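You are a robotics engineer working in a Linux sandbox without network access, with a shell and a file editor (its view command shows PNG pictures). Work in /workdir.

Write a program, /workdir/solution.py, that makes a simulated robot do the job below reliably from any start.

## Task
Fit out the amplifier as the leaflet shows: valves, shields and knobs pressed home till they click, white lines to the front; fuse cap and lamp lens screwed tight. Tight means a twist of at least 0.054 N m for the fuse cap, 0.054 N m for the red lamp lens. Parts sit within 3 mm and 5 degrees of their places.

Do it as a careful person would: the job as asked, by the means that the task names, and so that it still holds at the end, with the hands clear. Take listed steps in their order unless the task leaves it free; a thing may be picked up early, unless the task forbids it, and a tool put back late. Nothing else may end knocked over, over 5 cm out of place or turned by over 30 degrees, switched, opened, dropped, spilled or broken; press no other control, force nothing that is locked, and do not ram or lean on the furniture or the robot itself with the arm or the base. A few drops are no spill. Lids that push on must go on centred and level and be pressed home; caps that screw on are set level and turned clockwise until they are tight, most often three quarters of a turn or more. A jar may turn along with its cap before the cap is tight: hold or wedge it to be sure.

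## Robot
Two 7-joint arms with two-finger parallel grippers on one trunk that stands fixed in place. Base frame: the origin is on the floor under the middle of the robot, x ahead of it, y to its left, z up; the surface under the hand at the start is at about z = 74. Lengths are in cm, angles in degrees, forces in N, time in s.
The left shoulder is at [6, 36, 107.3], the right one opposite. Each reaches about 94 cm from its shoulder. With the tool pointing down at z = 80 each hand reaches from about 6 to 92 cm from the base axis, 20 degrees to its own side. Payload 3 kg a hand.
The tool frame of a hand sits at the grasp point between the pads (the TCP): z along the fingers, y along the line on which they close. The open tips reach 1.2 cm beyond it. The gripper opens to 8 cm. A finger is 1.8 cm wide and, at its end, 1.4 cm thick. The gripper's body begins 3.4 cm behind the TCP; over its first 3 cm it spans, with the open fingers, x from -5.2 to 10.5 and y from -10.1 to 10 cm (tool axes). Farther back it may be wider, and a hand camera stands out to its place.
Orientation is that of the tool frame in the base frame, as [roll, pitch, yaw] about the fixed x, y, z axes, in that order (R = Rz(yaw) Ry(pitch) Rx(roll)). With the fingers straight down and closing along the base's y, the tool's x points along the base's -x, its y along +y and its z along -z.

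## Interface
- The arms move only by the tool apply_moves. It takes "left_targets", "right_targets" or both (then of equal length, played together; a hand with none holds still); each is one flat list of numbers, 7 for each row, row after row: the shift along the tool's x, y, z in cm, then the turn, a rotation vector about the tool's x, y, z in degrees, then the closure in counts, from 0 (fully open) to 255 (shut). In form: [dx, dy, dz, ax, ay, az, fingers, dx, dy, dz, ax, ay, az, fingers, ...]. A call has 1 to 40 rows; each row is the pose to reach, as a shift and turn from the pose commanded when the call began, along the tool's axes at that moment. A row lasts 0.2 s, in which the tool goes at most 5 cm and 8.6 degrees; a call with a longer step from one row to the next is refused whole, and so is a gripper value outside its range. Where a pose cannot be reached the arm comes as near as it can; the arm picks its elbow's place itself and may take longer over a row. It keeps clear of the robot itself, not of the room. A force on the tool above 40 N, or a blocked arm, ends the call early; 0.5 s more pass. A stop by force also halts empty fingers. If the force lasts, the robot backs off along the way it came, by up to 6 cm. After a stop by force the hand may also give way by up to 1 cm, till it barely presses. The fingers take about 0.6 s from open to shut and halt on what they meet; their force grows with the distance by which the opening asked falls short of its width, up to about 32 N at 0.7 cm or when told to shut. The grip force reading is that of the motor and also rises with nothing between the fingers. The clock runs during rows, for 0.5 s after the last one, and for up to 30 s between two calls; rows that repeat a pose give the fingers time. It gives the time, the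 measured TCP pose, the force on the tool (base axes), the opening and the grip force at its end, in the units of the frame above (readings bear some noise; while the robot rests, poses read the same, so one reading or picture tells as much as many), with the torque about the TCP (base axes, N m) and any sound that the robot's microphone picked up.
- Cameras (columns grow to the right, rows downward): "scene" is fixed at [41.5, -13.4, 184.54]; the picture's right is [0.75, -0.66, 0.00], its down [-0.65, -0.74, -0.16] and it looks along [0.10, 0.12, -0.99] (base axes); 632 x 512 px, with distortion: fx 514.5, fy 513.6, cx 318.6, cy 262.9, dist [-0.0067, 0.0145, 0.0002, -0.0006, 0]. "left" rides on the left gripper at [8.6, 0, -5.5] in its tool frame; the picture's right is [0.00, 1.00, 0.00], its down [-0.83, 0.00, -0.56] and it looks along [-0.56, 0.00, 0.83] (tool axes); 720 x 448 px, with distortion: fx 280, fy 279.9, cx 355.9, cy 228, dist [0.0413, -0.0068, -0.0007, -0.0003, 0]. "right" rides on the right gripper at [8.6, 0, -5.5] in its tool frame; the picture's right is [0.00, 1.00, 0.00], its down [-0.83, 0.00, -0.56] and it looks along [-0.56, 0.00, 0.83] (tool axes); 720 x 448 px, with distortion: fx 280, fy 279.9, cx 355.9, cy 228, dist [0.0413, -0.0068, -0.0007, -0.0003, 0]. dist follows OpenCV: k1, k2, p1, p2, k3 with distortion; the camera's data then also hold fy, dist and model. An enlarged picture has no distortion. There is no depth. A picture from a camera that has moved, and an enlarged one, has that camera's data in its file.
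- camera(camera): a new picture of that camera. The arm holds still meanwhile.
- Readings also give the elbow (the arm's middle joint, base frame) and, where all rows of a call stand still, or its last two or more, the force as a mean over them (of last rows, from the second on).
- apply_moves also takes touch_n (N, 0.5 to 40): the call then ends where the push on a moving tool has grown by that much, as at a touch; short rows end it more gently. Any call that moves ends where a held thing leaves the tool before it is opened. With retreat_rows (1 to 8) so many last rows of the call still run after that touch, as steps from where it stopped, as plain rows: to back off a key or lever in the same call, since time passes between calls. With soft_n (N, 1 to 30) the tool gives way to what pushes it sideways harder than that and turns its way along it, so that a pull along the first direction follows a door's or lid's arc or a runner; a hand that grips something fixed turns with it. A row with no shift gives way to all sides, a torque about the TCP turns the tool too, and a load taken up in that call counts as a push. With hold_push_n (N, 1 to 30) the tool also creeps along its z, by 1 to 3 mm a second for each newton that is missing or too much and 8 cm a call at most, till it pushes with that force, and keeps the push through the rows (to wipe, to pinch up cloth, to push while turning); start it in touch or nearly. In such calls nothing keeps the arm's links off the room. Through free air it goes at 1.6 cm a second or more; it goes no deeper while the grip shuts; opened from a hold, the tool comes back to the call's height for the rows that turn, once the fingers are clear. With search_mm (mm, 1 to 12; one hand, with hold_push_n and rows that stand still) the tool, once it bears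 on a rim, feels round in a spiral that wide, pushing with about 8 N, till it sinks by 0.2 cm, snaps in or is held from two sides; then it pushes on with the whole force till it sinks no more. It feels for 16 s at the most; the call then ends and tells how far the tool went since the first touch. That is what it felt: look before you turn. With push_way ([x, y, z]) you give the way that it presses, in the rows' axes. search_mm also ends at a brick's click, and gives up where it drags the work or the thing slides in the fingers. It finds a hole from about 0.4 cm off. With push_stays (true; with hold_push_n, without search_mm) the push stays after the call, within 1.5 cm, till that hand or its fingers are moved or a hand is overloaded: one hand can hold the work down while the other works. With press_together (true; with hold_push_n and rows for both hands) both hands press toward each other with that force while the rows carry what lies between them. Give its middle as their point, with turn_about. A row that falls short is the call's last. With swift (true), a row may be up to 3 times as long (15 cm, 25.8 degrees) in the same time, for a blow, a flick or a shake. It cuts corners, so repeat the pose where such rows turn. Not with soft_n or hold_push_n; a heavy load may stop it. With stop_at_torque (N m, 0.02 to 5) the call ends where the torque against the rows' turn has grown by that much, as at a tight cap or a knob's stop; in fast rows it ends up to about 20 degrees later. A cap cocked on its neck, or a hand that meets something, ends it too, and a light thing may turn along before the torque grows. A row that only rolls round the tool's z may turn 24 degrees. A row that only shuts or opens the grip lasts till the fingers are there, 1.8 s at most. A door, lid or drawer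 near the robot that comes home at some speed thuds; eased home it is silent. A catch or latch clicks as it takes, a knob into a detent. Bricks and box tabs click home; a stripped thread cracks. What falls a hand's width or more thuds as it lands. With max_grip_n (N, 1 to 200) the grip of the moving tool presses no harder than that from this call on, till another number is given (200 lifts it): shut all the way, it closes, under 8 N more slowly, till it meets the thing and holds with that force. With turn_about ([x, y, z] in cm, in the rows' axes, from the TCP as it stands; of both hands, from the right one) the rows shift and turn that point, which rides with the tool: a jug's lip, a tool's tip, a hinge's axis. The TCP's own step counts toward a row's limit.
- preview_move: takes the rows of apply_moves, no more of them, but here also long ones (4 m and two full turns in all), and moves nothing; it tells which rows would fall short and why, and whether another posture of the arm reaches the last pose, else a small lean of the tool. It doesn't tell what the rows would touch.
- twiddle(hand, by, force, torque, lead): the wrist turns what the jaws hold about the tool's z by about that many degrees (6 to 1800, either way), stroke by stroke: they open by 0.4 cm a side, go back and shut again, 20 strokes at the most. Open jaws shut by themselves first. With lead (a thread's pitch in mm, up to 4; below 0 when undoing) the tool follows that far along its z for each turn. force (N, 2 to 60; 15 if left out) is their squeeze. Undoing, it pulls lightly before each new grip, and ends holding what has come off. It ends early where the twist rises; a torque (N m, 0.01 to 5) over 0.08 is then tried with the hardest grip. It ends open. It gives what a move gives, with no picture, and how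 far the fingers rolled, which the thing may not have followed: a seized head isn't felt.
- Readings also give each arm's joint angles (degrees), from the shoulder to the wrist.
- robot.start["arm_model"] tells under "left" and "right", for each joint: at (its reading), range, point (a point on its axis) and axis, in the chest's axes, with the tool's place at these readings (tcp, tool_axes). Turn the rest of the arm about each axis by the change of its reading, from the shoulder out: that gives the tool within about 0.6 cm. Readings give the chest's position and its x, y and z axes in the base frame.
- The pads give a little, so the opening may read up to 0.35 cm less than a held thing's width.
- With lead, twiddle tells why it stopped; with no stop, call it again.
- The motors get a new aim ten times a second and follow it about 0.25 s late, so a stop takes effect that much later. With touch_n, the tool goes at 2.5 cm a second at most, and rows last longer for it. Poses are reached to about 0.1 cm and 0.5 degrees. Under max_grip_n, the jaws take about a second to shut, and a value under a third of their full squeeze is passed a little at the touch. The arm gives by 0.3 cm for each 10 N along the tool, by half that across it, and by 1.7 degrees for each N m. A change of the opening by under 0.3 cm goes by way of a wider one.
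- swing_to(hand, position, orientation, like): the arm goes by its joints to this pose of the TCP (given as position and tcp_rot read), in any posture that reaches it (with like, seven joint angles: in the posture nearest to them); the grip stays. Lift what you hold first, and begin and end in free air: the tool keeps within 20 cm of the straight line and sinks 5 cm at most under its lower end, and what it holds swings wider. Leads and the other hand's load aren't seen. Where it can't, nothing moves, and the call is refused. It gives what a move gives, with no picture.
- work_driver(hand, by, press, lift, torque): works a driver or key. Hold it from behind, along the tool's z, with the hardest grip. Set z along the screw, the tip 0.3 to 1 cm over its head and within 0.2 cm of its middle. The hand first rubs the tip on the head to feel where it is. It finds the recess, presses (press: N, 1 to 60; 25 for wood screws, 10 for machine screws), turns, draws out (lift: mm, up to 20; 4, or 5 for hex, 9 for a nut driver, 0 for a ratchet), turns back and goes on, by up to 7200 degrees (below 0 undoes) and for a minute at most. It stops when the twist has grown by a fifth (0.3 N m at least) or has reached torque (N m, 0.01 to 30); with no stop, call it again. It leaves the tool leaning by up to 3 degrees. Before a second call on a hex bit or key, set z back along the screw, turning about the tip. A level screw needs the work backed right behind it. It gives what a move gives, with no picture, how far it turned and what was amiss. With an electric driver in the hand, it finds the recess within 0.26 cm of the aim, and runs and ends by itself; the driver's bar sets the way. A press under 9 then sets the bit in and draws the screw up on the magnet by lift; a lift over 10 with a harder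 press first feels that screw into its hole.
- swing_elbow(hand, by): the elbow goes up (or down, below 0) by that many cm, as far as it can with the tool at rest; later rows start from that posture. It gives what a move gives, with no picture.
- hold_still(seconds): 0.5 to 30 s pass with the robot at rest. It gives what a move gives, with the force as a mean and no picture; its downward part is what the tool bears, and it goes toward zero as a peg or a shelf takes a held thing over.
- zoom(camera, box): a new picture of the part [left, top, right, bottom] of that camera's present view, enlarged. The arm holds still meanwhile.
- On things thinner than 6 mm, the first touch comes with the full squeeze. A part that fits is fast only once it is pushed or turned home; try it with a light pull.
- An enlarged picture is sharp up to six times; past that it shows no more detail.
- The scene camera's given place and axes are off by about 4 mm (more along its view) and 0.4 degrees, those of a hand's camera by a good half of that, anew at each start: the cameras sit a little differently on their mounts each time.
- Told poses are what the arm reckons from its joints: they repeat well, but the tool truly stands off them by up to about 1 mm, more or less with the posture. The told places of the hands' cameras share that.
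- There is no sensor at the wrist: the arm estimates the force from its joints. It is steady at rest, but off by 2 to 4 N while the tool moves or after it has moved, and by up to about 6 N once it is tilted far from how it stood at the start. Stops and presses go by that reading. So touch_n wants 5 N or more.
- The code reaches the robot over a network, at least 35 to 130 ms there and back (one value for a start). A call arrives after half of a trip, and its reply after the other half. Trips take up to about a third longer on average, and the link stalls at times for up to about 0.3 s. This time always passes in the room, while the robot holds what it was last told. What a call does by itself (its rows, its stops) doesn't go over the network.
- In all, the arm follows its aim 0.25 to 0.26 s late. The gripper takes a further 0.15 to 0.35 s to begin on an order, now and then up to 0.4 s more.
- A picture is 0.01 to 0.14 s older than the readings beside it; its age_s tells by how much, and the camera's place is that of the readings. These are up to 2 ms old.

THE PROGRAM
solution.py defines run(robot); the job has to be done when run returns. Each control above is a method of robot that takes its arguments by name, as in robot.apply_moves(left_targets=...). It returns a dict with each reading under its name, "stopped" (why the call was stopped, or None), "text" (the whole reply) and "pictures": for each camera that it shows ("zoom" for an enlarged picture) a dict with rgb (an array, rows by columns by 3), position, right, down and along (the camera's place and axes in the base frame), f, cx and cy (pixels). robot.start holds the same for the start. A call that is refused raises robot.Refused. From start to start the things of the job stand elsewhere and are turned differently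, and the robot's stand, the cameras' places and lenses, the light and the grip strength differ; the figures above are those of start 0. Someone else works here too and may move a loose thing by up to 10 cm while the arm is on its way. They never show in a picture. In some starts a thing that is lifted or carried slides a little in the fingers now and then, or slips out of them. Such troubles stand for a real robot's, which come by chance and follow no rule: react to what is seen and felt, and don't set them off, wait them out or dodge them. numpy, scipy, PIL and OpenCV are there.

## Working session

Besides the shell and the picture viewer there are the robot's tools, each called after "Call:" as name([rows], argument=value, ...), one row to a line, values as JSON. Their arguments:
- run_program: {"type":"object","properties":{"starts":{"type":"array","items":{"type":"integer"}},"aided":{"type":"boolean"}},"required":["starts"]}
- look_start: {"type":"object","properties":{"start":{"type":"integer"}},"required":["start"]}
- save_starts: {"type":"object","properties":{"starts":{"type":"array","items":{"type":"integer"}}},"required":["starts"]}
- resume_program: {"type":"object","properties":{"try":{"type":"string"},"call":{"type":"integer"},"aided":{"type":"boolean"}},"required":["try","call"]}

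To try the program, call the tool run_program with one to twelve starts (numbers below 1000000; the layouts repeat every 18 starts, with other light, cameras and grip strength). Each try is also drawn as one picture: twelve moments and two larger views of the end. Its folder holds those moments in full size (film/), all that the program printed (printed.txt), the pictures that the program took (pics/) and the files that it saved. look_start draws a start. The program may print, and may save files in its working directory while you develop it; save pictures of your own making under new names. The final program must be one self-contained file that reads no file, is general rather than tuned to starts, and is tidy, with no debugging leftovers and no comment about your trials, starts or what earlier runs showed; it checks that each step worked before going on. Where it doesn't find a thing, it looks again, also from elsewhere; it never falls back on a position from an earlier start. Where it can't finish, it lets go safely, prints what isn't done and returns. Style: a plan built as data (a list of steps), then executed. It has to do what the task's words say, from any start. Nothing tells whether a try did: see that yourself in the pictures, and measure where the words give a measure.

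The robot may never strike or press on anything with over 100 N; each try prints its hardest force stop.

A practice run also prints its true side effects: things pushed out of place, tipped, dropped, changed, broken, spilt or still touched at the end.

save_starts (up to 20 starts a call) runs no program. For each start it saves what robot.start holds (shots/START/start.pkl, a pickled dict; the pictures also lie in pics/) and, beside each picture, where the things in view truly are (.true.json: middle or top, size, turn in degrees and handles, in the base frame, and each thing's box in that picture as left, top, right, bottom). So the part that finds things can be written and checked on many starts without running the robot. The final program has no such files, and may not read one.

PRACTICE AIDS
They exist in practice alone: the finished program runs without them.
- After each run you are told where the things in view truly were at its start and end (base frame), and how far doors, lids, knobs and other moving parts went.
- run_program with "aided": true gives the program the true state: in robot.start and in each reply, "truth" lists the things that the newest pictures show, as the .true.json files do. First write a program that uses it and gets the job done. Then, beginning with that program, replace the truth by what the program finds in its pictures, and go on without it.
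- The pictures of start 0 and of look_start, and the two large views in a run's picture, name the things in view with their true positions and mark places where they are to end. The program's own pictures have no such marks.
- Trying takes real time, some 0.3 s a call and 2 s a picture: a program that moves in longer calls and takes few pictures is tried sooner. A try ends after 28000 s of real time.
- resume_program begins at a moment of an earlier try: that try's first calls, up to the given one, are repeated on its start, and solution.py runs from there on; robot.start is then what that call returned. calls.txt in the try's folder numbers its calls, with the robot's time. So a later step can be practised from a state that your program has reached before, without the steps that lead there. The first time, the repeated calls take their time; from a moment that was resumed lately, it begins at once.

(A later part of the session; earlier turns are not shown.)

```bash
cd /workdir && cat src/00_head.py src/05_kinds.py src/10_geom.py src/27_room.py
```

```text
"""Fit out the valve amplifier in the order of its leaflet.

Lengths are in cm and angles in degrees. The amplifier's frame has x toward its back, y to
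the left and z up from the table. A hand's attitude is a yaw about the vertical and a lean
about its closing axis; a positive lean tips the hand toward its camera's side.
"""
import math
import re
from contextlib import suppress
from dataclasses import dataclass, field, replace
from functools import cached_property, partial
from itertools import chain, islice, product

import cv2
import numpy as np
from scipy.ndimage import gaussian_filter1d
from scipy.optimize import least_squares
from scipy.spatial.transform import Rotation

TABLE = 74.0
UP = np.array([0.0, 0.0, 1.0])

# The hand, in tool axes. The pad's outline is that of its far side, as the camera sees it.
CAMERA = np.array([8.6, 0.0, -5.5])
FULL_GAP = 8.0
FULL_SQUEEZE = 200
PAD_HALF_WIDTH = 0.872
PAD_OUTLINE = ((-0.565, 0.7), (-0.565, 0), (0.085, 0), (0.31, 0.16), (0.55, 0), (0.8, 0),
               (1.03, 0.035), (1.38, 0.135), (1.67, 0.295), (1.85, 0.7))

# The amplifier.
DECK = 5.6
VALVE_ROW, FRONT_ROW = -0.6, -6.9
PREAMP_SOCKETS = (14.0, 8.6, 3.2)
OCTAL_SOCKETS = (-2.7, -8.4, -14.1)
SHAFTS = (14.0, 9.3, 4.6, -0.1, -4.8)
PILOT_LAMP, FUSE_HOLDER = -9.5, -14.2
PREAMP_FACE, OCTAL_FACE = 6.42, 7.1
PANEL_EDGE = -3.95
LABELS = ([(-4.8, y) for y in SHAFTS + (PILOT_LAMP, FUSE_HOLDER)]
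          + [(-3.3, y) for y in PREAMP_SOCKETS + OCTAL_SOCKETS])


class Trouble(Exception):
    """A step did not work as it should."""


@dataclass(frozen=True)
class Kind:
    """A sort of part. Heights on it are above its foot, those of its foot above the table."""
    name: str
    radius: float
    height: float
    tips: float             # where the fingertips end on it
    keyed: bool             # whether it has a white line
    mouth: float            # its foot as it meets its place
    entered: float          # its foot once it is in far enough to be let go
    home: float             # its foot once it is fitted
    push: float             # the hardest push that fitting it may take, in N
    squeeze: float = FULL_SQUEEZE


PREAMP = Kind("preamp valve", 1.05, 5.3, 2.4, True, 7.1, 6.1, 5.7, 17.0)
SHIELD = Kind("shield", 1.45, 5.8, 3.7, False, 11.0, 7.7, 5.8, 10.0)
POWER = Kind("power valve", 1.5, 10.2, 6.8, True, 7.1, 6.25, 5.7, 26.0)
RECTIFIER = Kind("rectifier", 1.5, 8.6, 5.2, True, 7.1, 6.25, 5.7, 26.0)
FUSE = Kind("fuse", 0.3, 3.2, 1.7, False, 7.8, 6.85, 6.3, 6.0, squeeze=12.0)
CAP = Kind("fuse cap", 0.9, 2.0, 0.4, False, 8.8, 7.72, 7.2, 5.0)
LENS = Kind("lamp lens", 0.85, 2.0, 0.25, False, 7.4, 6.54, 6.0, 5.0)
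KNOB = Kind("knob", 1.05, 1.6, 0.25, True, 7.0, 6.5, 5.9, 11.0)
LOOSE_KINDS = (SHIELD, KNOB, CAP, LENS)


# ---------------------------------------------------------------- geometry

def about_z(angle):
    c, s = math.cos(math.radians(angle)), math.sin(math.radians(angle))
    return np.array([[c, -s, 0], [s, c, 0], [0, 0, 1.0]])


def about_y(angle):
    c, s = math.cos(math.radians(angle)), math.sin(math.radians(angle))
    return np.array([[c, 0, s], [0, 1.0, 0], [-s, 0, c]])


def wrap(angle):
    return (angle + 180.0) % 360.0 - 180.0


def unit(v):
    return v / np.maximum(np.linalg.norm(v, axis=-1, keepdims=True), 1e-9)


def bearing(v):
    return math.degrees(math.atan2(v[1], v[0]))


def heading(angle):
    angle = np.radians(angle)
    return np.stack([np.cos(angle), np.sin(angle), np.zeros_like(angle)], -1)


def best_of(scored):
    """Of pairs of a score and a thing, the one with the highest score."""
    return max(scored, key=lambda pair: pair[0], default=(0.0, None))


def lathe(profile):
    """Points of a round shape about the z axis, given as pairs of a radius and a height."""
    return np.vstack([heading(np.arange(0.0, 360, 10)) * radius + UP * z for radius, z in profile])


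def drum(radius, low, high):
    return lathe(((radius, low), (radius, high)))


def dome(radius, low, high):
    return lathe([(radius * way[0], low + (high - low) * way[1]) for way in heading([0, 25, 50, 80])])


@dataclass(frozen=True)
class Frame:
    """A level frame: its origin and its turn about the vertical."""
    origin: np.ndarray
    yaw: float = 0.0

    def to_base(self, points):
        return np.asarray(points, float) @ about_z(self.yaw).T + self.origin

    def from_base(self, points):
        return (np.asarray(points, float) - self.origin) @ about_z(self.yaw)

    def at(self, x, y, z):
        return Frame(self.to_base([x, y, z]), self.yaw)

    def differs(self, other, by):
        points = grid(10, 10, 10)
        return np.linalg.norm((self.to_base(points) - other.to_base(points))[..., :2], axis=-1).max() > by


BASE = Frame(np.zeros(3))


@dataclass(frozen=True)
class Pose:
    """A hand's pose. The yaw is not wrapped: it tells how far the wrist is wound."""
    point: np.ndarray
    yaw: float = 0.0
    lean: float = 0.0
    roll: float = 0.0

    @cached_property
    def axes(self):
        c, s = math.cos(math.radians(self.roll)), math.sin(math.radians(self.roll))
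        return about_z(self.yaw) @ about_y(-self.lean) @ np.array([[-1, 0, 0], [0, c, -s], [0, -s, -c]])

    def shifted(self, shift):
        return replace(self, point=self.point + shift)

    def raised(self, height):
        return self.shifted(UP * height)

    def toward(self, other, share):
        return Pose(self.point + share * (other.point - self.point),
                    self.yaw + share * (other.yaw - self.yaw),
                    self.lean + share * (other.lean - self.lean),
                    self.roll + share * (other.roll - self.roll))

    def turned(self, pivot, angle):
        return replace(self, point=pivot + about_z(angle) @ (self.point - pivot), yaw=self.yaw + angle)

    def to_base(self, points):
        return np.asarray(points, float) @ self.axes.T + self.point

    def from_base(self, points):
        return (np.asarray(points, float) - self.point) @ self.axes


# ---------------------------------------------------------------- what stands on the table

RACK_TOP = 1.8
RACK_PLACES = ([(PREAMP, a, 0.0, 1.1) for a in (0.0, 7.0, 14.0)]
               + [(POWER, a, 6.0, 0.4) for a in (5.8, 12.8)]
               + [(RECTIFIER, -1.2, 6.0, 0.4), (FUSE, -4.2, 0.0, 0.3)])
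RACK_MIDDLE, RACK_HALF = (5.8, 3.0), (11.5, 5.6)

# Middle of the top (x, y, z), half length, half width and corner radius.
AMP_SOLIDS = ([((0, 0, DECK), 9.4, 16.8, 0), ((6.6, 0, 10.3), 0, 0, 1.75),
               ((6.5, 8.5, 11.0), 1.3, 3.3, 0), ((6.5, 8.5, 10.4), 2.5, 2.5, 0),
               ((6.5, -9.5, 12.0), 1.3, 4.2, 0), ((6.5, -9.5, 11.3), 2.5, 3.3, 0),
               ((FRONT_ROW, PILOT_LAMP, 7.4), 0, 0, 0.55),
               ((FRONT_ROW, FUSE_HOLDER, 7.8), 0, 0, 0.6), ((FRONT_ROW, FUSE_HOLDER, 7.1), 0, 0, 0.9)]
              + [((VALVE_ROW, y, 7.1), 0, 0, 1.5) for y in PREAMP_SOCKETS + OCTAL_SOCKETS]
              + [((FRONT_ROW, y, 7.0), 0, 0, 0.3) for y in SHAFTS])
AMPLE_ROOM = 1.5
# Till it is seen, the wall on the left is taken to stand as near as the shoulder lets it.
NEAREST_WALL = Frame(np.array([60.0, 52.0, TABLE]))


@dataclass(frozen=True)
class Solid:
    """An upright block with rounded corners; its frame lies in the middle of its top."""
    frame: Frame
    half_x: float
    half_y: float
    radius: float

    def distance(self, points):
        local = self.frame.from_base(points)
        over = np.abs(local[..., :2]) - (self.half_x, self.half_y)
        side = np.linalg.norm(np.maximum(over, 0), axis=-1) + np.minimum(over.max(-1), 0) - self.radius
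        outside = np.hypot(np.maximum(side, 0), np.maximum(local[..., 2], 0))
        return outside + np.minimum(np.maximum(side, local[..., 2]), 0)


@dataclass(eq=False)
class Part:
    """A part and its pose. At a turn of 0 its white line faces the robot; it tilts as a hand leans."""
    kind: Kind
    foot: np.ndarray
    turn: float = 0.0
    tilt: float = 0.0
    fitted: bool = False

    @property
    def axes(self):
        return about_z(self.turn) @ about_y(-self.tilt)

    @property
    def middle(self):
        return self.to_base(UP * self.kind.height / 2)

    @property
    def top(self):
        return self.to_base(UP * self.kind.height)

    @property
    def upright(self):
        return self.tilt < 1

    @property
    def lying(self):
        return 30 < self.tilt < 150

    @property
    def solid(self):
        top = Frame(np.r_[self.middle[:2], self.shape()[:, 2].max()], self.turn)
        length = self.kind.height / 2 * abs(math.sin(math.radians(self.tilt)))
        return Solid(top, max(length - 0.7 * self.kind.radius, 0.0), 0, self.kind.radius)

    def shape(self, margin=0.0):
        return self.to_base(drum(self.kind.radius + margin, -margin, self.kind.height + margin))

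    def to_base(self, points):
        return np.asarray(points, float) @ self.axes.T + self.foot

    def from_base(self, points):
        return (np.asarray(points, float) - self.foot) @ self.axes

    def moved(self, shift, turn=0.0, tilt=0.0):
        """The same part, shifted, and turned and tilted about its middle."""
        part = replace(self, turn=self.turn + turn, tilt=self.tilt + tilt)
        return replace(part, foot=part.foot + self.middle - part.middle + shift)

    def reversed(self):
        return self.moved(0, 180, 180 - 2 * self.tilt)

    def resting(self, floor):
        return self.moved(UP * (floor - self.shape()[:, 2].min()))

    def take_pose(self, other):
        self.foot, self.turn, self.tilt = other.foot, other.turn, other.tilt

    def among(self, parts, within):
        return any(part.kind is self.kind and math.dist(part.middle, self.middle) < within for part in parts)


@dataclass
class Room:
    amp: Frame = None
    rack: Frame = None
    leaflet: Frame = None
    wall: Frame = NEAREST_WALL
    parts: list = field(default_factory=list)
    clutter: list = field(default_factory=list)

    def loose(self):
        return [part for part in self.parts if not part.fitted]

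    def bases(self):
        """The solids that parts may rest on, beside the table."""
        return [Solid(self.amp.at(*AMP_SOLIDS[0][0]), *AMP_SOLIDS[0][1:]),
                Solid(self.rack.at(*RACK_MIDDLE, RACK_TOP), *RACK_HALF, 0)]

    def floor(self, points):
        """The height of what lies under some points."""
        return np.max([np.where(base.distance(points * (1, 1, 0)) < 0, base.frame.origin[2], TABLE)
                       for base in self.bases()], 0)

    def admits(self, part):
        """Whether a further part can be at a pose."""
        top = part.solid.frame.origin
        return not part.among(self.parts, 1.8 * part.kind.radius) and all(s.distance(top) > 0 for s in self.solids())

    def shift_bases(self, amp, rack):
        """Note new places of the amplifier and the rack, and of the parts on them."""
        for base, old, new in zip(self.bases(), (self.amp, self.rack), (amp, rack)):
            for part in self.parts:
                if base.distance(part.middle * (1, 1, 0)) < 0:
                    part.foot, part.turn = new.to_base(old.from_base(part.foot)), part.turn + new.yaw - old.yaw
        self.amp, self.rack = amp, rack

    def solids(self, without=None, off_wall=3.0):
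        solids = [Solid(self.wall.at(0, 20, 100), 120, 20 + off_wall, 0)] if self.wall else []
        if self.amp is None:
            return solids + [Solid(Frame(np.array([70.0, 0.0, TABLE + 18])), 40, 60, 0)]
        solids += [Solid(self.amp.at(*top), *plan) for top, *plan in AMP_SOLIDS]
        solids += [part.solid for part in self.parts if part is not without]
        if self.rack:
            solids.append(self.bases()[1])
        if self.leaflet:
            solids += [Solid(self.leaflet.at(10 + 0.5 * (z - 2), 0, z), 10, 21.2, 0)
                       for z in (2, 4, 6, 9, 12, 16, 20, 24, 28)]
        return solids + self.clutter


def clearance(centres, radii, solids):
    """For each row of balls, the least room that is left to the table and to the solids."""
    room = np.minimum(centres[..., 2] - radii - TABLE, AMPLE_ROOM)
    low = centres[..., 2] - radii - AMPLE_ROOM
    for solid in solids:
        x, y, top = solid.frame.origin
        span = math.hypot(solid.half_x, solid.half_y) + solid.radius + AMPLE_ROOM + radii
        near = (low < top) & (np.abs(centres[..., 0] - x) < span) & (np.abs(centres[..., 1] - y) < span)
        rows, columns = np.nonzero(near)
        room[near] = np.minimum(room[near], solid.distance(centres[near]) - radii[columns])
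    return room.min(-1)
```

```bash
cd /workdir && cat src/30_arm.py src/40_grasp.py
```

```text
# ---------------------------------------------------------------- the arms

UPPER_ARM, FOREARM, ELBOW_RADIUS = 32.65, 39.25, 13.0
WRIST_BACK, WRIST_ASIDE = 20.7, 8.8
NO_LOAD = np.zeros((0, 3))


def shell(low, high, pitch, radius):
    """Balls (x, y, z, radius) on the faces of a box."""
    lines = [np.linspace(a, b, math.ceil((b - a) / pitch) + 1) for a, b in zip(low, high)]
    points = np.stack(np.meshgrid(*lines), -1).reshape(-1, 3)
    points = points[(np.isclose(points, low) | np.isclose(points, high)).any(1)]
    return np.c_[points, np.full(len(points), radius)]


# The hand's shape in tool axes: its body, the block behind that, the camera, its stalk and the wrist.
CAMERA_BOX = shell((0, -1.3, -2.3), (2.8, 1.3, 0), 1.0, 0.3)
HAND_BODY = np.vstack([shell((-1.9, -10.1, -5.6), (1.9, 10.1, -3.4), 1.1, 0.3),
                       [(0, y, z, 2.9) for y in np.linspace(-7.6, 7.6, 9) for z in (-7.0, -9.5)],
                       shell((-5.2, -1.6, -8.15), (-2.95, 1.6, -4.45), 1.2, 0.3),
                       np.c_[CAMERA_BOX[:, :3] @ about_y(-34).T + (7.15, 0, -6.45), CAMERA_BOX[:, 3]],
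                       np.linspace((2.8, 0, -9.3, 1.1), (8.0, 0, -7.4, 1.1), 6),
                       [(0, 0, z, 5.2) for z in (-13.5, -16.5, -20.0)]])


def hand_balls(gaps):
    """The hand with its fingers at one or more gaps, but for their very ends, which may go near the floor."""
    finger = shell((-0.9, 0, -3.4), (0.9, 1.45, 0.5), 0.75, 0.1)
    finger[:, 1] *= np.interp(finger[:, 2], (-2.3, -0.5), (1.76, 1.0))
    fingers = np.vstack([finger + (0, gap / 2, 0, 0) for gap in np.atleast_1d(gaps)])
    return np.vstack([fingers, fingers * (1, -1, 1, 1), HAND_BODY])


def eased(corners, pace=3.0):
    """Poses, one a row, on straight lines through some corners, easing into and out of each."""
    poses = []
    for start, goal in zip(corners, corners[1:]):
        turn = math.hypot(goal.yaw - start.yaw, goal.lean - start.lean, goal.roll - start.roll)
        count = max(1, math.ceil(1.5 * max(math.dist(goal.point, start.point) / pace, turn / 7.5)))
        poses += [start.toward(goal, s * s * (3 - 2 * s)) for s in np.arange(1, count + 1) / count]
    return poses


class Linkage:
    """The joints of an arm, to foresee the postures that it takes."""

    def __init__(self, model, chest):
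        self.joints = list(zip(model["at"], np.array(model["point"]), unit(np.array(model["axis"]))))
        self.tcp, self.tool_axes = np.array(model["tcp"]), np.array(model["tool_axes"]).T
        self.low, self.high = np.array(model["range"]).T
        self.chest = np.array(chest)

    def lay_out(self, posture):
        """The joints' points and axes, and the tool's point and axes."""
        turn, shift, points, axes = np.eye(3), self.chest, [], []
        for angle, (zero, point, axis) in zip(posture, self.joints):
            points.append(turn @ point + shift)
            axes.append(turn @ axis)
            more = cv2.Rodrigues(axes[-1] * math.radians(angle - zero))[0]
            turn, shift = more @ turn, more @ (shift - points[-1]) + points[-1]
        return np.array(points), np.array(axes), turn @ self.tcp + shift, turn @ self.tool_axes

    def follow(self, posture, poses, twist=None):
        """The postures along some poses as the joints move least, or with the upper arm held at a twist."""
        postures = [np.array(posture, float)]
        for pose in poses:
            points, axes, tcp, tool_axes = self.lay_out(postures[-1])
            rates = np.c_[np.cross(axes, tcp - points) / 100, axes]
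            if twist is not None:
                rates[2], postures[-1][2] = 0, twist
            miss = np.r_[(pose.point - tcp) / 100, cv2.Rodrigues(pose.axes @ tool_axes.T)[0].ravel()]
            step = rates @ np.linalg.solve(rates.T @ rates + 1e-4 * np.eye(6), miss)
            postures.append(postures[-1] + np.clip(np.degrees(step), -25, 25))
        return np.array(postures[1:])

    def strain(self, posture, corners, solids):
        """How badly a way goes from a posture: the elbow near something, joints at their ends or wound up."""
        postures = self.follow(posture, eased(corners))
        elbows = np.array([self.lay_out(posture)[0][3] for posture in postures])
        return (AMPLE_ROOM - clearance(elbows[:, None], np.array([ELBOW_RADIUS]), solids).min()
                + max((postures - self.high).max(), (self.low - postures).max(), 0) / 5
                + max(abs(postures[-1, 2]) - 25, 0) / 15 + max(abs(postures[-1, 4]) - 100, 0) / 15)


class Arm:
    """One arm with its gripper and its camera."""

    def __init__(self, robot, side, readings):
        self.robot, self.side, self.readings = robot, side, readings
        self.sign = 1.0 if side == "left" else -1.0
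        self.shoulder = np.array([6.0, 36.0 * self.sign, 107.3])
        self.parking = Pose(np.array([40.0, 31.0 * self.sign, 104.0]))
        self.linkage = Linkage(readings["arm_model"][side], readings["chest position"])
        self.amp = None         # the amplifier's frame as this arm finds it
        self.labels = []
        self.opening = FULL_GAP
        self.clicked = False
        self.aim = Pose(np.zeros(3))
        self.resync()
        self.first_pose, self.first_posture = self.pose, self.read("joint angles")
        picture = readings["pictures"][side]
        self.mount = np.r_[self.pose.from_base(picture["position"]) - CAMERA, 0, 0, 0]
        self.whole = View(picture, self.pose, self.gap, self.mount)

    def read(self, name):
        return np.array(self.readings[f"{self.side}_{name}"], float)

    def note(self, reply):
        """Keep a reply's readings, and whether a part was heard to click home or to come off."""
        self.readings.update(reply)
        for sound in re.findall(r"\b(snap|pop)\b", reply["text"]):
            self.clicked = sound == "snap"

    @property
    def pose(self):
        roll, pitch, yaw = self.read("tcp_rot")
        yaw = self.aim.yaw + wrap(yaw + 180 - self.aim.yaw)
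        return Pose(self.read("position"), yaw, pitch, wrap(roll + 180))

    @property
    def gap(self):
        return float(self.read("finger_gap"))

    @property
    def force(self):
        return self.read("ft_force")

    def wrist(self, pose):
        """The middle of the wrist at a pose, and the way from the tool's axis to it."""
        along = pose.axes[:, 2]
        behind = pose.point - WRIST_BACK * along
        back = self.shoulder - behind
        aside = unit(back - (back @ along) * along)
        return behind + WRIST_ASIDE * aside, aside

    def wind(self, pose):
        """The same pose with the yaw by which the wrist gets there."""
        middle = bearing(self.wrist(pose)[0] - self.shoulder) - 45.0 * self.sign
        return replace(pose, yaw=middle + wrap(pose.yaw - middle))

    def slack(self, pose):
        """How much farther the arm could stretch at a pose; negative if it can't get there."""
        wrist, aside = self.wrist(pose)
        rough = pose.yaw - bearing(wrist - self.shoulder)
        wound = self.sign * (rough + wrap(bearing(aside @ pose.axes) - rough))
        reach = wrist - self.shoulder
        span = float(np.linalg.norm(reach))
        crook = math.acos(np.clip((span ** 2 + FOREARM ** 2 - UPPER_ARM ** 2) / (2 * span * FOREARM), -1, 1))
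        forearm_slant = math.acos(-reach[2] / span) - crook
        hand_slant = math.atan2(pose.axes[:, 2] @ unit(reach * (1, 1, 0)), -pose.axes[2, 2])
        other_hand = min(math.dist(point[:2], self.parking.point[:2] * (1, -1))
                         for point in (pose.point, wrist - WRIST_ASIDE * aside))
        return min(UPPER_ARM + FOREARM - span, span - 26.0, other_hand - 22.0, (148 - abs(wound + 45)) / 2,
                   math.degrees(forearm_slant - hand_slant) / 2 + 2.5)

    def room_at(self, poses, gap, solids, load=NO_LOAD):
        """For each pose, the least room about the hand, its load (points in tool axes) and the forearm."""
        hand, centres = np.vstack([hand_balls(gap), np.c_[load, np.zeros(len(load))]]), []
        for pose in poses:
            wrist, aside = self.wrist(pose)
            across = 7.0 * np.cross(aside, pose.axes[:, 2])
            forearm = [wrist + far * unit(self.shoulder - wrist) + side * across
                       for far in (0, 9) for side in (-1, 0, 1)]
            centres.append(np.vstack([pose.to_base(hand[:, :3]), forearm]))
        return clearance(np.array(centres), np.r_[hand[:, 3], [6.0] * 6], solids)

    def ease(self, poses, gap, solids):
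        """For each pose, how easily the arm takes it: up to 1, below 0 not at all."""
        marks = np.array([min(self.slack(pose) - 1.2, 5.0) / 5.0 for pose in poses])
        reached = np.flatnonzero(marks > 0)
        if len(reached):
            room = self.room_at([poses[i] for i in reached], gap, solids)
            marks[reached] = np.minimum(marks[reached], (room - 0.1) / 0.7)
        return marks

    def send(self, poses, **options):
        """Play poses, one a row, and note where the hand is told to be afterwards."""
        closure = 255.0 * (1 - self.opening / FULL_GAP)
        rows = []
        for pose in poses:
            turn = Rotation.from_matrix(self.aim.axes.T @ pose.axes).as_rotvec(degrees=True)
            rows += [*((pose.point - self.aim.point) @ self.aim.axes), *turn, closure]
        try:
            reply = self.robot.apply_moves(**{f"{self.side}_targets": [float(v) for v in rows]}, **options)
        except self.robot.Refused as refusal:
            raise Trouble(f"the {self.side} arm refused a move ({refusal})") from refusal
        self.note(reply)
        self.aim = poses[-1]
        if "out of reach" in reply["text"]:
            reply["stopped"] = reply["stopped"] or "out of reach"
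        if reply["stopped"]:
            self.resync()
        return reply

    def resync(self):
        self.aim = self.pose

    def glide(self, *goals, pace=3.0, **options):
        poses = eased([self.aim, *goals], pace)
        for first in range(0, len(poses), 40):
            reply = self.send(poses[first:first + 40], **options)
            if reply["stopped"]:
                break
        return reply

    def move(self, *goals, pace=3.0):
        """Glide through free air, and make sure that the hand got there."""
        stopped = self.glide(*goals, pace=pace)["stopped"]
        if stopped and "blocked" in stopped:
            with suppress(self.robot.Refused):
                self.note(self.robot.swing_elbow(hand=self.side, by=10))
        self.resync()
        if stopped or np.linalg.norm(self.aim.point - goals[-1].point) > 1.5:
            raise Trouble(f"the {self.side} hand was held up ({stopped})")

    def settle(self, goal, within=0.03):
        """Correct the hand's pose till it reads as the goal."""
        for _ in range(4):
            self.rest()
            self.resync()
            turn = Rotation.from_matrix(self.aim.axes.T @ goal.axes).magnitude()
            if np.abs(goal.point - self.aim.point).max() < within and math.degrees(turn) < 0.3:
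                return
            self.glide(goal)

    def route(self, start, goal, gap, solids, load):
        """Corners of a free way between two poses: up, across (drawn in or upright, if need be) and down."""
        def drawn(pose, inward, upright):
            if np.linalg.norm(self.wrist(pose)[0] - self.shoulder) > 55:
                pose = pose.shifted(inward * unit((self.shoulder - pose.point) * (1, 1, 0)))
            return replace(pose, lean=0.0) if upright else pose

        ways = []
        for upright, height, inward in product((False, True), (10, 14, 18, 22, 27, 32), (0, 7, 15)):
            level = max(TABLE + height, min(start.point[2], goal.point[2]))
            up, over = (pose.raised(max(level - pose.point[2], 0.0)) for pose in (start, goal))
            corners = [up, drawn(up, inward, upright), drawn(over, inward, upright), over]
            poses = [a.toward(b, share) for a, b, count in zip(corners, corners[1:], (9, 48, 9))
                     for share in np.linspace(0, 1, count)]
            if self.room_at(poses, gap, solids, load).min() >= AMPLE_ROOM:
                ways.append((min(map(self.slack, poses)), corners + [goal]))
                if ways[-1][0] > 0.3:
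                    break
        slack, corners = best_of(ways)
        if corners is None or slack < -4.0:
            raise Trouble(f"the {self.side} hand has no free way")
        return corners

    def set_out(self, goal, gap, solids, load=NO_LOAD):
        """The corners of the way to a pose. If it would strain the arm, that first takes a better posture."""
        start, route = self.aim, partial(self.route, gap=gap, solids=solids, load=load)
        corners = route(start, goal)
        strain = self.linkage.strain(self.read("joint angles"), [start, *corners], solids)
        if strain < 0.5:
            return corners
        inward = start.toward(self.parking, 12 / max(math.dist(start.point[:2], self.parking.point[:2]), 12))
        aloft = Pose(np.r_[inward.point[:2], max(start.point[2], TABLE + 28)], inward.yaw)
        onward = route(aloft, goal)
        postures = [self.linkage.follow(self.first_posture, eased([self.first_pose, *[aloft] * 8]), twist)[-1]
                    for twist in (0, 12, -12, 24, -24, 40, -40)]
        gain, posture = best_of((strain - self.linkage.strain(posture, [aloft, *onward], solids), posture)
                                for posture in postures)
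        if gain < 0.4:
            return corners
        self.move(*route(start, aloft))
        with suppress(self.robot.Refused):
            self.note(self.robot.swing_to(hand=self.side, position=self.read("position").tolist(),
                                          orientation=self.read("tcp_rot").tolist(), like=posture.tolist()))
        self.resync()
        if self.linkage.strain(self.read("joint angles"), [self.aim, *onward], solids) > strain - gain + 2.0:
            raise Trouble(f"the {self.side} arm does not take a better posture")
        return onward

    def set_fingers(self, opening, squeeze=FULL_SQUEEZE):
        self.opening = float(np.clip(opening, 0.0, FULL_GAP))
        return self.send([self.aim], max_grip_n=squeeze)

    def narrow(self, opening):
        """Close the fingers slowly to an opening."""
        while self.opening > opening + 0.01:
            self.set_fingers(opening if self.opening < opening + 0.8 else self.opening - 0.45)

    def holds(self, kind):
        """Whether the fingers are shut on such a part, across it or from end to end."""
        across = 1.2 * kind.radius < self.gap < 2 * kind.radius + 0.45
        return self.opening == 0 and (across or abs(self.gap - kind.height) < 0.6)

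    def ease_off(self):
        """Take all but a light push off what the hand bears on."""
        self.send([self.aim.raised(max(self.pose.point[2] - self.aim.point[2] - 0.12, 0.0))])

    def rest(self, seconds=0.5):
        self.note(self.robot.hold_still(seconds=seconds))

    def feel_twist(self, count=12):
        """Several readings, as each is noisy, of the twist about the fingers."""
        twists = []
        for _ in range(count):
            self.rest()
            twists.append(-self.read("ft_torque") @ self.pose.axes[:, 2])
        return np.array(twists)

    def look(self):
        picture = self.robot.camera(camera=self.side)["pictures"][self.side]
        self.whole = View(picture, self.pose, self.gap, self.mount)
        return self.whole

    def look_at(self, point, radius):
        """An enlarged picture of a ball about a point."""
        whole = self.whole
        point = whole.hand.to_base(self.pose.from_base(point))
        depth = max((point - whole.eye) @ whole.axes[:, 2], 1.0)
        half = whole.size * np.clip(radius * whole.focal[0] / depth / whole.size[1], 1 / 12, 1 / 2.4)
        middle = np.clip(whole.project(point), half, whole.size - half)
        box = [int(v) for v in (*(middle - half), *(middle + half))]
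        picture = self.robot.zoom(camera=self.side, box=box)["pictures"]["zoom"]
        return View(picture, self.pose, self.gap, self.mount)


# ---------------------------------------------------------------- choosing grasps

YAW_STEP = 5.0
YAWS = np.arange(-180.0, 180.0, YAW_STEP)
LEANS = np.arange(-45.0, 46.0, 5.0)
TIPPING_LEANS = np.arange(-60.0, 61.0, 5.0)
FINGER_PLAY = 0.9


def tip_depth(lean):
    """How far the fingertips reach below the grasp point."""
    return 1.2 * math.cos(math.radians(lean)) + 0.9 * abs(math.sin(math.radians(lean)))


def grasp(arm, part, yaw, lean):
    """The pose that holds an upright part; the yaw counts from the part's turn."""
    return arm.wind(Pose(part.foot + UP * (part.kind.tips + tip_depth(lean)), part.turn + yaw, lean))


def open_gap(kind):
    return 2 * kind.radius + FINGER_PLAY


def clear_height(pose, part):
    """How far the hand rises from a grasp to be clear of the part."""
    return part.shape()[:, 2].max() + 1.7 + tip_depth(pose.lean) - pose.point[2]


def grasp_ease(arm, part, solids):
    """For each yaw and lean, how easily the arm holds an upright part."""
    poses = [grasp(arm, part, yaw, lean) for yaw, lean in product(YAWS, LEANS)]
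    return arm.ease(poses, open_gap(part.kind), solids).reshape(len(YAWS), len(LEANS))


def merit(first, second, lean):
    """How good a grasp is that has these eases at its two ends; 0 if it can't be."""
    least = np.minimum(first, second)
    worth = 1 + np.sqrt(np.maximum(least, 0)) + 0.15 * (first + second) - 0.011 * np.abs(lean)
    return np.where(least > 0, worth, 0.0)


def easiest(marks):
    """For each lean, the index of the easiest yaw; of equals, the one that faces the front."""
    return np.argmax(marks - 0.0004 * np.abs(YAWS)[:, None], 0)


def sweeps(marks):
    """For each yaw and lean, how far the hand can turn clockwise from there with room to spare."""
    free = marks > 0.25
    going, sweep = free.copy(), np.zeros(marks.shape)
    for step in range(1, 25):
        going &= np.roll(free, step, 0)
        sweep += YAW_STEP * going
    return sweep


@dataclass
class Carry:
    """One grasp of a part: the arm's poses at its two ends, and the part as it is to be left."""
    arm: Arm
    part: Part
    pick: Pose
    place: Pose
    goal: Part
    opening: float
    merit: float
    sweep: float = 0.0      # how far the hand can turn the part clockwise at its goal


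def best_carry(carries):
    return best_of((carry.merit, carry) for carry in carries if carry and carry.merit > 0)[1]


def plain_carry(arm, part, goal, room, turning=False):
    """The best way to bring an upright part to a goal."""
    kind, solids = part.kind, room.solids(part)
    here, there = grasp_ease(arm, part, solids), grasp_ease(arm, goal, solids)
    sweep = sweeps(there)
    if turning:
        there = np.minimum(there, (sweep - 25) / 40)
    first, second = [easiest(merit(here, there, LEANS))] * 2 if kind.keyed else (easiest(here), easiest(there))
    columns = np.arange(len(LEANS))
    merits = merit(here[first, columns], there[second, columns], LEANS)
    j = np.argmax(merits)
    return Carry(arm, part, grasp(arm, part, YAWS[first[j]], LEANS[j]), grasp(arm, goal, YAWS[second[j]], LEANS[j]),
                 goal, open_gap(kind), merits[j], sweep[second[j], j])


def fouls(pose, part):
    """Whether the hand's body would touch the part that its fingers hold."""
    near, kind = part.from_base(pose.to_base(HAND_BODY[:, :3])), part.kind
    return np.any((np.hypot(near[:, 0], near[:, 1]) < kind.radius + 0.6)
                  & (np.abs(near[:, 2] - kind.height / 2) < kind.height / 2 + 0.6))


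def awkward_carry(arm, part, room, opening, endwise=False):
    """A way to lift a part out of an awkward place; a wide open finger may rake it into the hand."""
    kind, solids, dice = part.kind, room.solids(part), np.random.default_rng(0)
    width = kind.height if endwise else 2 * kind.radius
    gaps = np.linspace(opening, width, math.ceil((opening - width) / 2))
    play = max((opening - width - (1.5 if part.lying else 0.7)) / 2, 0.0)
    low, high = (0.1, max(kind.radius - 0.3, 0.1)) if part.lying else (kind.tips, kind.tips + 0.55)

    def poses(yaw, lean, roll, aside, ahead, higher):
        """The pose in which the fingers come down, and that in which they then hold the part."""
        yaw, lean, tips = 180 * yaw, 45 * lean, low + abs(higher) * (high - low)
        roll *= min(math.degrees((tips + 0.2 * part.upright - 0.1) / (opening / 2 + 1.45)), 14 if part.lying else 5)
        if part.lying:
            square = 90 * endwise + 180 * (yaw > 0)
            yaw = square + (abs(yaw) - 90) / 90 * min(2 + 10 * play, 20)
            under = part.to_base(UP * kind.height * (0.5 + 0.2 * ahead * (not endwise))) - UP * kind.radius
        else:
            square = yaw
            under = part.middle - UP * kind.height / 2 + 0.35 * ahead * heading(part.turn + yaw)
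        held = Pose(under + UP * (tips + tip_depth(lean)), part.turn + square, lean)
        point = held.point + play * aside * heading(part.turn + yaw + 90)
        return arm.wind(Pose(point, part.turn + yaw, lean, roll)), held

    tries = dice.uniform(-1, 1, (4000, 6))
    for spread in 0.8 ** np.arange(14):
        picks = [poses(*values)[0] for values in tries]
        marks = np.minimum(arm.room_at(picks, gaps, solids),
                           [-9.0 if part.lying and fouls(pick, part) else 0.7 * arm.slack(pick) - 0.2 for pick in picks])
        order = np.argsort(np.abs(tries) @ (0, 0.1, 0.05, 0.05, 0.05, 0.05) - np.minimum(marks, 0.6))
        mark, best = marks[order[0]], tries[order[:25]]
        if mark < -2.0:
            break
        jitter = dice.normal(size=(300, 6)) * (0.06, 0.13, 0.6, 0.3, 0.6, 0.3) * spread
        tries = np.clip(np.vstack([best, np.repeat(best, 12, 0) + jitter]), -1, 1)
    return Carry(arm, part, *poses(*best[0]), replace(part), opening, mark)


def redirected(carry, goal, room, turns):
    """A carry with the same hold on its part, ending at a goal turned by the easiest of some angles."""
    arm = carry.arm
    hold, yaw = carry.goal.from_base(carry.place.point), carry.place.yaw - carry.goal.turn
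    lean = carry.place.lean + math.cos(math.radians(yaw)) * (goal.tilt - carry.goal.tilt)
    ends = [goal.moved(0, turn) for turn in turns]
    poses = [arm.wind(Pose(end.to_base(hold), end.turn + yaw, lean)) for end in ends]
    marks = arm.ease(poses, carry.opening, room.solids(carry.part))
    i = np.argmax(marks - 0.0004 * np.abs([pose.yaw for pose in poses]))
    worth = merit(min(carry.merit, 1.0), marks[i], max(abs(lean), abs(carry.pick.lean)))
    return replace(carry, place=poses[i], goal=ends[i], merit=float(worth))


def tipping_carry(arm, part, goal, room):
    """The best way to take a fallen part across its upper end and tip it to a goal by leaning the hand."""
    kind, solids, carries = part.kind, room.solids(part), []
    upper = kind.tips + tip_depth(45.0)
    for side, lean in product((1, -1), TIPPING_LEANS):
        hold = UP * (upper if part.lying else kind.height - upper)
        last_lean = lean + side * (goal.tilt - part.tilt)
        for end, end_lean in ((part, lean), (goal, last_lean)):
            lowest = end.shape()[:, 2].min() + 0.1 + tip_depth(end_lean)
            hold = end.from_base(np.maximum(end.to_base(hold), (-np.inf, -np.inf, lowest)))
        if abs(last_lean) <= TIPPING_LEANS[-1]:
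            starts = [part.moved(0, turn) for turn in ([0] if part.lying else YAWS[::6])]
            picks = [arm.wind(Pose(start.to_base(hold), start.turn + 90 - 90 * side, lean)) for start in starts]
            mark, (pick, start) = best_of(zip(arm.ease(picks, open_gap(kind), solids), zip(picks, starts)))
            if mark > 0 and not fouls(pick, start):
                carries.append(redirected(Carry(arm, part, pick, pick, start, open_gap(kind), mark), goal, room, YAWS[::3]))
    return best_carry(carries)


def free_spots(room, part):
    """Places on the table, well apart and the roomiest first, at which a part can be set down."""
    points = room.amp.at(-8, -9, 0).to_base(grid(14, 33, 1.0)).reshape(-1, 3)
    space = np.min([solid.distance(points) - 0.8 * min(solid.frame.origin[2] - TABLE, 6.0)
                    for solid in room.solids(part)], 0)
    spots = []
    while len(spots) < 7 and space.max() > 1.5:
        spots.append(points[space.argmax()])
        space[np.linalg.norm(points - spots[-1], axis=1) < 10] = 0
    return spots


def resting_places(room, part, tilts, turns=(0,)):
    """The part at some tilts and turns on the free spots."""
    goals = [Part(part.kind, spot, room.amp.yaw).moved(0, turn, tilt).resting(spot[2])
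             for spot, tilt, turn in product(free_spots(room, part), tilts, turns)]
    return [goal for goal in goals if not goal.lying
            or min(solid.distance(goal.middle - UP * goal.kind.radius) for solid in room.solids(part)) > goal.kind.height / 2 + 1]
```

```bash
cd /workdir && cat src/50_job.py src/55_job.py
```

```text
# ---------------------------------------------------------------- moving and looking about

# Hand poses (x, y, height above the table, yaw, lean) from which the whole table is seen.
LOOKOUTS = {"right": ((44, -18, 32, 0, -30), (58, -25, 32, 0, -20), (78, -30, 32, 0, -10),
                      (80, -18, 32, 90, -10), (62, -5, 30, 0, -20)),
            "left": ((44, 18, 32, 0, -30), (55, 35, 36, 0, -15), (76, 26, 32, 0, -10),
                     (80, 20, 32, -90, -10), (64, 5, 30, 0, -20))}
# Yaws (of the right hand), leans and distances from which the sockets are seen closely.
SOCKET_GAZES = ((0, -25, 22), (-50, -10, 20), (0, 15, 17), (0, -5, 15), (60, -10, 20), (120, -5, 19), (170, 0, 18))
# Shifts of the lookouts, for looking again from elsewhere.
LOOKOUT_SHIFTS = ((0, 0, 0), (-3, 4, -3), (-2, -5, 3))


def gaze(point, yaw, lean, distance):
    """The hand pose from which the camera sees a point, clear of the fingers."""
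    axes = Pose(point, yaw, lean).axes
    return Pose(point - axes @ (CAMERA + distance * about_y(-25) @ UP), yaw, lean)


class Workplace:
    """The two arms, what they know of the room, and how they move and look about in it."""

    def __init__(self, robot):
        readings = dict(robot.start)
        self.arms = [Arm(robot, side, readings) for side in ("right", "left")]
        self.room = Room()
        self.held = None
        self.first_views = {}
        self.first_parts = []

    def travel(self, arm, pose, opening=None):
        """Bring one hand to a pose, with the other one out of its way; the fingers move up in the air."""
        for other in self.arms:
            if other is not arm:
                self.park(other)
        if self.held:
            load = self.held.place.from_base(self.held.goal.shape(0.3)[::3])
            arm.move(*arm.set_out(pose, arm.gap, self.room.solids(self.held.part, off_wall=0), load))
            return
        opening = opening or arm.opening
        corners = arm.set_out(pose, max(opening, arm.gap), self.room.solids(off_wall=0))
        if opening > arm.opening:
            arm.move(corners.pop(0))
        arm.opening = opening
        arm.move(*corners)

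    def park(self, arm):
        if np.linalg.norm(arm.aim.point - arm.parking.point) > 2.0:
            arm.move(*arm.set_out(arm.parking, arm.gap, self.room.solids(off_wall=0)))

    def look_from(self, arm, pose):
        self.travel(arm, pose, FULL_GAP)
        arm.rest()
        return arm.look()

    def look_about(self, arm, shift):
        """Wide views of the arm's side of the table."""
        views = []
        for x, y, height, yaw, lean in LOOKOUTS[arm.side]:
            poses = [Pose(np.array([x + ahead, y, TABLE + height]) + shift, yaw, lean)
                     for ahead in sorted(range(-12, 13), key=abs)]
            views.append(self.look_from(arm, max(poses, key=lambda pose: min(arm.slack(pose), 0.6))))
        return views

    def vantages(self, arm, point, leans, without=None):
        """Poses all round from which an arm's camera sees a point; those in front of it come first."""
        poses, solids = [], self.room.solids(without)
        screens = [solid for solid in solids if solid.distance(point) > 0]
        for lean, yaw in product(leans, sorted(range(-180, 180, 20), key=abs)):
            for distance in (20.0, 26.0):
                pose = arm.wind(gaze(point, yaw, lean, distance))
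                ray = np.linspace(point, pose.to_base(CAMERA), 30)[2:]
                if (arm.slack(pose) > 1.0 and arm.room_at([pose], FULL_GAP, solids)[0] >= AMPLE_ROOM
                        and min(solid.distance(ray).min() for solid in screens) > 0):
                    poses.append(pose)
                    break
        return poses

    def gauge(self, arm, shift):
        """Let an arm find the amplifier and the seat of its own camera; gives its wide views."""
        room, wide, close = self.room, self.look_about(arm, shift), []
        amp = spot_amplifier(wide[-1], (68, 0))
        if amp is None:
            raise Trouble("the amplifier is not seen")
        room.amp = amp
        room.leaflet = room.leaflet or spot_leaflet(wide, amp)
        for yaw, lean, distance in SOCKET_GAZES:
            pose = gaze(amp.to_base([-2.0, 3.0 * arm.sign, DECK]), -arm.sign * yaw, lean, distance)
            pose = pose.raised(max(TABLE + 15.0 - pose.point[2], 0.0))
            if arm.slack(pose) > 1.0:
                close.append(self.look_from(arm, pose))
        arm.amp, arm.mount = calibrate(close, wide, amp, arm.mount)
        room.amp, arm.labels = arm.amp, label_marks(close[0], arm.amp)
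        self.first_views[arm] = wide + close[:1]
        return wide

    def survey(self, wanted):
        """Find everything on the table; what is missed is looked for again from elsewhere."""
        for shift in LOOKOUT_SHIFTS:
            try:
                self.room = room = Room()
                views = [view for arm in self.arms for view in self.gauge(arm, shift)]
                room.leaflet, room.wall = spot_leaflet(views, room.amp), spot_wall(views[-5:], room.amp)
                room.rack = locate_rack(views[-4:])
                if room.rack is None or room.leaflet is None:
                    raise Trouble("the rack or the leaflet is not seen")
                room.parts = racked_parts(room.rack)
                room.clutter = spot_clutter(views, room.solids())
                for kind in LOOSE_KINDS:
                    for _, foot in spot_parts(views, kind, room.solids())[:wanted.count(kind)]:
                        turn = line_turn(views, foot + UP * kind.height)[0] if kind.keyed else 0.0
                        room.parts.append(Part(kind, foot, turn))
                self.first_parts = [replace(part) for part in room.parts]
                return
            except Trouble as trouble:
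                print(f"Looking again: {trouble}.")
        raise Trouble("the things of the job were not found")

    def look_again(self):
        """Take the first views anew, and note it if the amplifier or the rack has been moved."""
        room, views = self.room, []
        for arm, first in self.first_views.items():
            views += [self.look_from(arm, view.hand) for view in first]
            amp = refit_amplifier(views[-1], arm.amp, arm.labels)
            if amp and amp.differs(arm.amp, 0.12):
                arm.amp = amp
        rack = locate_rack(views[-5:-1])
        room.shift_bases(self.arms[-1].amp, rack if rack and rack.differs(room.rack, 0.5) else room.rack)
        return views

    def suspects(self, kind, views, shift):
        """Poses at which a part that has strayed may be, with how much speaks for each, best first."""
        room = self.room
        explained = [part.shape(0.4) for some, others in ((self.first_parts, room.parts), (room.parts, self.first_parts))
                     for part in some if not part.among(others, 0.4)]
        places = spot_changes(chain(*self.first_views.values()), views, kind, room, explained)
        if kind in LOOSE_KINDS:
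            if any(shift):
                views = views + [view for arm in reversed(self.arms) for view in self.look_about(arm, shift)]
            places += spot_parts(views, kind, room.solids())
        tried = []
        for score, point in sorted(places, key=lambda pair: -pair[0]):
            if all(math.dist(point[:2], other[:2]) > 1.5 for other in tried):
                tried.append(point)
                yield min(score, 1.0), Part(kind, point).resting(room.floor(point))

    def examine(self, guess):
        """Look at a guessed part from several sides; gives a score and the part that is seen there."""
        room, kind, leans = self.room, guess.kind, (10, 0, 25, -15, -25)
        point = guess.moved(0, 0, 90 - guess.tilt).resting(max(guess.shape()[:, 2].min(), room.floor(guess.middle))).middle
        arm, poses = max(((arm, self.vantages(arm, point, leans)) for arm in self.arms), key=lambda pair: len(pair[1]))
        chosen = []
        for pose in poses:
            if all(math.dist(pose.to_base(CAMERA), other.to_base(CAMERA)) > 13 for other in chosen):
                chosen.append(pose)
        views = []
        room.clutter.append(guess.solid)
        try:
            for pose in sorted(chosen[:4], key=lambda pose: pose.yaw):
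                self.travel(arm, pose, FULL_GAP)
                arm.rest()
                views.append(arm.look_at(point, 0.6 * kind.height + 2.5))
        finally:
            room.clutter.pop()
        score, part = find_part(views, guess, room) if views else (0.0, None)
        if part is None:
            return 0.0, None
        if kind is FUSE and part.tilt > 150:
            part = part.reversed()
        if abs(part.shape()[:, 2].min() - room.floor(part.middle)) < 0.5:
            part = part.resting(room.floor(part.middle))
        if part.upright:
            part.turn = line_turn(views, part.top)[0] if kind is KNOB else guess.turn
        return score, part

    def search(self, suspects):
        """Examine the likeliest suspects, and note the part that is found."""
        found = []
        for suspicion, guess in islice(suspects, 10):
            score, part = self.examine(guess)
            found.append((score + 0.3 * suspicion, part))
            if found[-1][0] > 0.97:
                break
        score, part = best_of(found)
        if score < 0.75:
            raise Trouble("the part is not found again")
        self.room.parts.append(part)

    def sight_part(self, arm, part):
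        """Make sure of an upright part's place as the hand above it sees it."""
        kind = part.kind
        if kind in LOOSE_KINDS and part.foot[2] < TABLE + 0.5:
            frame = fit_part(arm.look_at(part.top, 3.5), kind, part.foot)
            if frame is None:
                raise Trouble("it is not where it was seen")
            part.foot, part.turn = frame.origin, part.turn + wrap(frame.yaw - part.turn) * kind.keyed
        elif kind not in LOOSE_KINDS:
            score, seen = match([arm.look_at(part.middle, kind.height / 2 + 1.0)], part, self.room, 0.8)
            if score < 0.35:
                raise Trouble("it is not where it was seen")
            if score > 0.75 and math.dist(seen.foot, part.foot) > 0.35:
                part.take_pose(seen)

    def sight_turn(self, arm, part):
        """The turn of the white line of a part in its place; None if the line is on its far side."""
        point = part.top if part.kind is KNOB else part.foot + UP * 3.0
        poses = self.vantages(arm, point, (-5, -15) if part.kind is KNOB else (25, 15, 5), part)
        if not poses:
            raise Trouble("its white line can't be looked at")
        self.travel(arm, min(poses, key=lambda pose: max(abs(wrap(pose.yaw)), 20)), FULL_GAP)
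        arm.rest()
        view = arm.look_at(point, 3.0)
        if part.kind is not KNOB:
            return strip_turn(view, part)
        frame = fit_part(view, KNOB, part.foot, 0.5)
        if frame is None:
            raise Trouble("it is not seen in its place")
        return frame.yaw


# ---------------------------------------------------------------- carrying parts

MOST_CARRIES = 16


class Job(Workplace):
    """The handling that all steps share."""

    def onward(self, step, part):
        """The best carry that brings a part to its place or nearer to upright, or None."""
        room = self.room
        if part.upright:
            turning = step.fasten is screw_tight
            return best_carry(plain_carry(arm, part, step.goal(arm), room, turning) for arm in self.arms)
        if part.lying and part.kind not in LOOSE_KINDS:
            level = abs(part.tilt - 91) < 6
            return best_carry(tipping_carry(arm, part, step.goal(arm), room) for arm in self.arms if level)
        goals = resting_places(room, part, (0, 15) if part.lying else (90, 105))[:6]
        return best_carry(tipping_carry(arm, part, goal, room) for goal, arm in product(goals, self.arms))

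    def asides(self, part, handy):
        """Carries that move a part, as it stands or lies, to a free spot that passes a test."""
        room, kind = self.room, part.kind
        ways = [partial(plain_carry, goal=replace(part)) if part.upright else partial(awkward_carry, opening=open_gap(kind))]
        if part.lying or kind in LOOSE_KINDS:
            ways.append(partial(awkward_carry, opening=FULL_GAP))
        if part.lying and kind.height + 1.5 < FULL_GAP:
            ways.append(partial(awkward_carry, opening=kind.height + 1.5, endwise=True))
        lifts = []
        for way in ways:
            lifts += [way(arm, part, room=room) for arm in self.arms]
            if max(lift.merit for lift in lifts) > 0.3:
                break
        goals = resting_places(room, part, [90], YAWS[::9]) if part.lying else resting_places(room, part, [part.tilt])
        for lift, goal in product(sorted(lifts, key=lambda lift: -lift.merit), goals):
            if lift.merit > 0:
                carry = redirected(lift, goal, room, [0] if part.lying else YAWS)
                if carry.merit > 0 and handy(carry.goal):
                    yield carry

    def options(self, step, parts):
        """Carries toward a step: straight on, else by way of a free spot, else clearing the way."""
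        def handy(goal):
            carry = self.onward(step, goal)
            return carry and carry.merit > 1.0

        yield best_carry(self.onward(step, part) for part in parts)
        for part in parts:
            yield from self.asides(part, handy)
        point = parts[0].middle
        near = [other for other in self.room.loose() if other is not parts[0] and other.solid.distance(point) < 11]
        for other in sorted(near, key=lambda other: other.solid.distance(point + 6 * UP)):
            yield from self.asides(other, lambda goal: math.dist(goal.middle, point) > 15)

    def choose(self, step):
        """The next carry toward a step; a part that lies loose on the amplifier goes first."""
        parts = [part for part in self.room.loose() if part.kind is step.kind]
        if not parts:
            raise Trouble("none is seen")
        parts = [part for part in parts if self.room.floor(part.middle) > TABLE + DECK - 1] or parts
        carry = next(filter(None, self.options(step, parts)), None)
        if carry is None:
            raise Trouble("none can be reached")
        return carry

    def take_hold(self, carry, pose):
        """Bring the open fingers to a pose about a part and close them on it."""
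        arm, kind = carry.arm, carry.part.kind
        if arm.glide(pose, pace=0.6, touch_n=12.0)["stopped"]:
            raise Trouble("the hand met something on its way down")
        arm.settle(pose)
        arm.narrow(open_gap(kind))
        arm.set_fingers(0.0, kind.squeeze)
        self.held = replace(carry, pick=pose)
        if not arm.holds(kind):
            raise Trouble("the fingers did not close on it")

    def fetch(self, carry):
        """Take a part and lift it off."""
        arm, part, pick = carry.arm, carry.part, carry.pick
        above = clear_height(pick, part)
        if part.upright:
            poses = [replace(pick, lean=pick.lean - 5 * k).raised(above + k)
                     for k in range(max(round(pick.lean / 5), 0), -1, -1)]
            self.travel(arm, max(poses, key=lambda pose: min(arm.slack(pose), 0.6)), carry.opening)
            arm.rest()
            before = replace(part)
            self.sight_part(arm, part)
            pick = pick.turned(before.foot, part.turn - before.turn).shifted(part.foot - before.foot)
        else:
            self.travel(arm, pick.raised(above), carry.opening)
        arm.move(pick.raised(above), pick.raised(above - 1.2))
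        arm.clicked = False
        self.take_hold(carry, pick)
        arm.move(pick.raised(3.0), pace=0.8)
        if not arm.holds(part.kind):
            raise Trouble("it slipped out of the fingers")

    def release(self):
        """Let go of the held part at its goal and rise clear of it."""
        carry, arm, self.held = self.held, self.held.arm, None
        carry.part.take_pose(carry.goal)
        arm.set_fingers(max(open_gap(carry.part.kind), (arm.gap + 0.7) * (arm.opening == 0)))
        arm.resync()
        arm.move(arm.aim.raised(clear_height(carry.place, carry.goal)), pace=1.2)

    def free_hands(self):
        """Put back what is still held, or else lower it on to what lies below; then rise."""
        carry = self.held
        if carry and carry.arm.holds(carry.part.kind):
            self.held = replace(carry, place=carry.pick, goal=replace(carry.part))
            with suppress(Trouble):
                set_down(self, self.held)
        self.held = None
        for arm in self.arms:
            arm.resync()
            if arm.opening == 0 and arm.gap > 0.3:
                arm.glide(arm.aim.raised(TABLE + 1.6 - arm.aim.point[2]), pace=0.5, touch_n=7.0)
                arm.set_fingers(arm.gap + FINGER_PLAY)
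            if arm.aim.point[2] < TABLE + 19:
                arm.glide(arm.aim.raised(min(TABLE + 20 - arm.aim.point[2], 10.0)), pace=1.2)

    def recover(self, step, carry, shift):
        """Get the hands free after a mishap, and find out where things are now."""
        arrived = carry and math.dist(carry.arm.pose.point, carry.place.point) < 8
        self.free_hands()
        views = self.look_again()
        if carry:
            kind, hints = carry.part.kind, [replace(carry.goal, fitted=False)] * arrived + [carry.part]
        else:
            kind, hints = step.kind, [part for part in self.room.loose() if part.kind is step.kind][:1]
        self.room.parts = [part for part in self.room.parts if part not in hints]
        self.search(chain(((0.5, hint) for hint in hints), self.suspects(kind, views, shift)))

    def advance(self, step, carry):
        """Make one carry; tells whether that has done the step."""
        part, fallen = carry.part, not carry.part.upright
        self.fetch(carry)
        if carry.goal.fitted:
            step.fasten(self, carry)
            part.fitted = True
        else:
            set_down(self, carry)
            if fallen:
                self.room.parts.remove(part)
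                self.search([(0.5, part.moved(0, 0, 90 * round(part.tilt / 90) - part.tilt))])
        return part.fitted

    def carry_out(self, step):
        """Do one step of the plan, in as many carries as it takes, and again if it fails."""
        shifts = list(2 * LOOKOUT_SHIFTS)
        for _ in range(MOST_CARRIES):
            carry = None
            try:
                carry = self.choose(step)
                if self.advance(step, carry):
                    return
            except Trouble as trouble:
                print(f"Trouble with the {step.kind.name}: {trouble}.")
                if not shifts:
                    break
                with suppress(Trouble):
                    self.recover(step, carry, shifts.pop(0))
        raise Trouble(f"the {step.kind.name} could not be fitted")

    def stand_back(self):
        with suppress(Trouble):
            self.free_hands()
            for arm in self.arms:
                self.park(arm)
```

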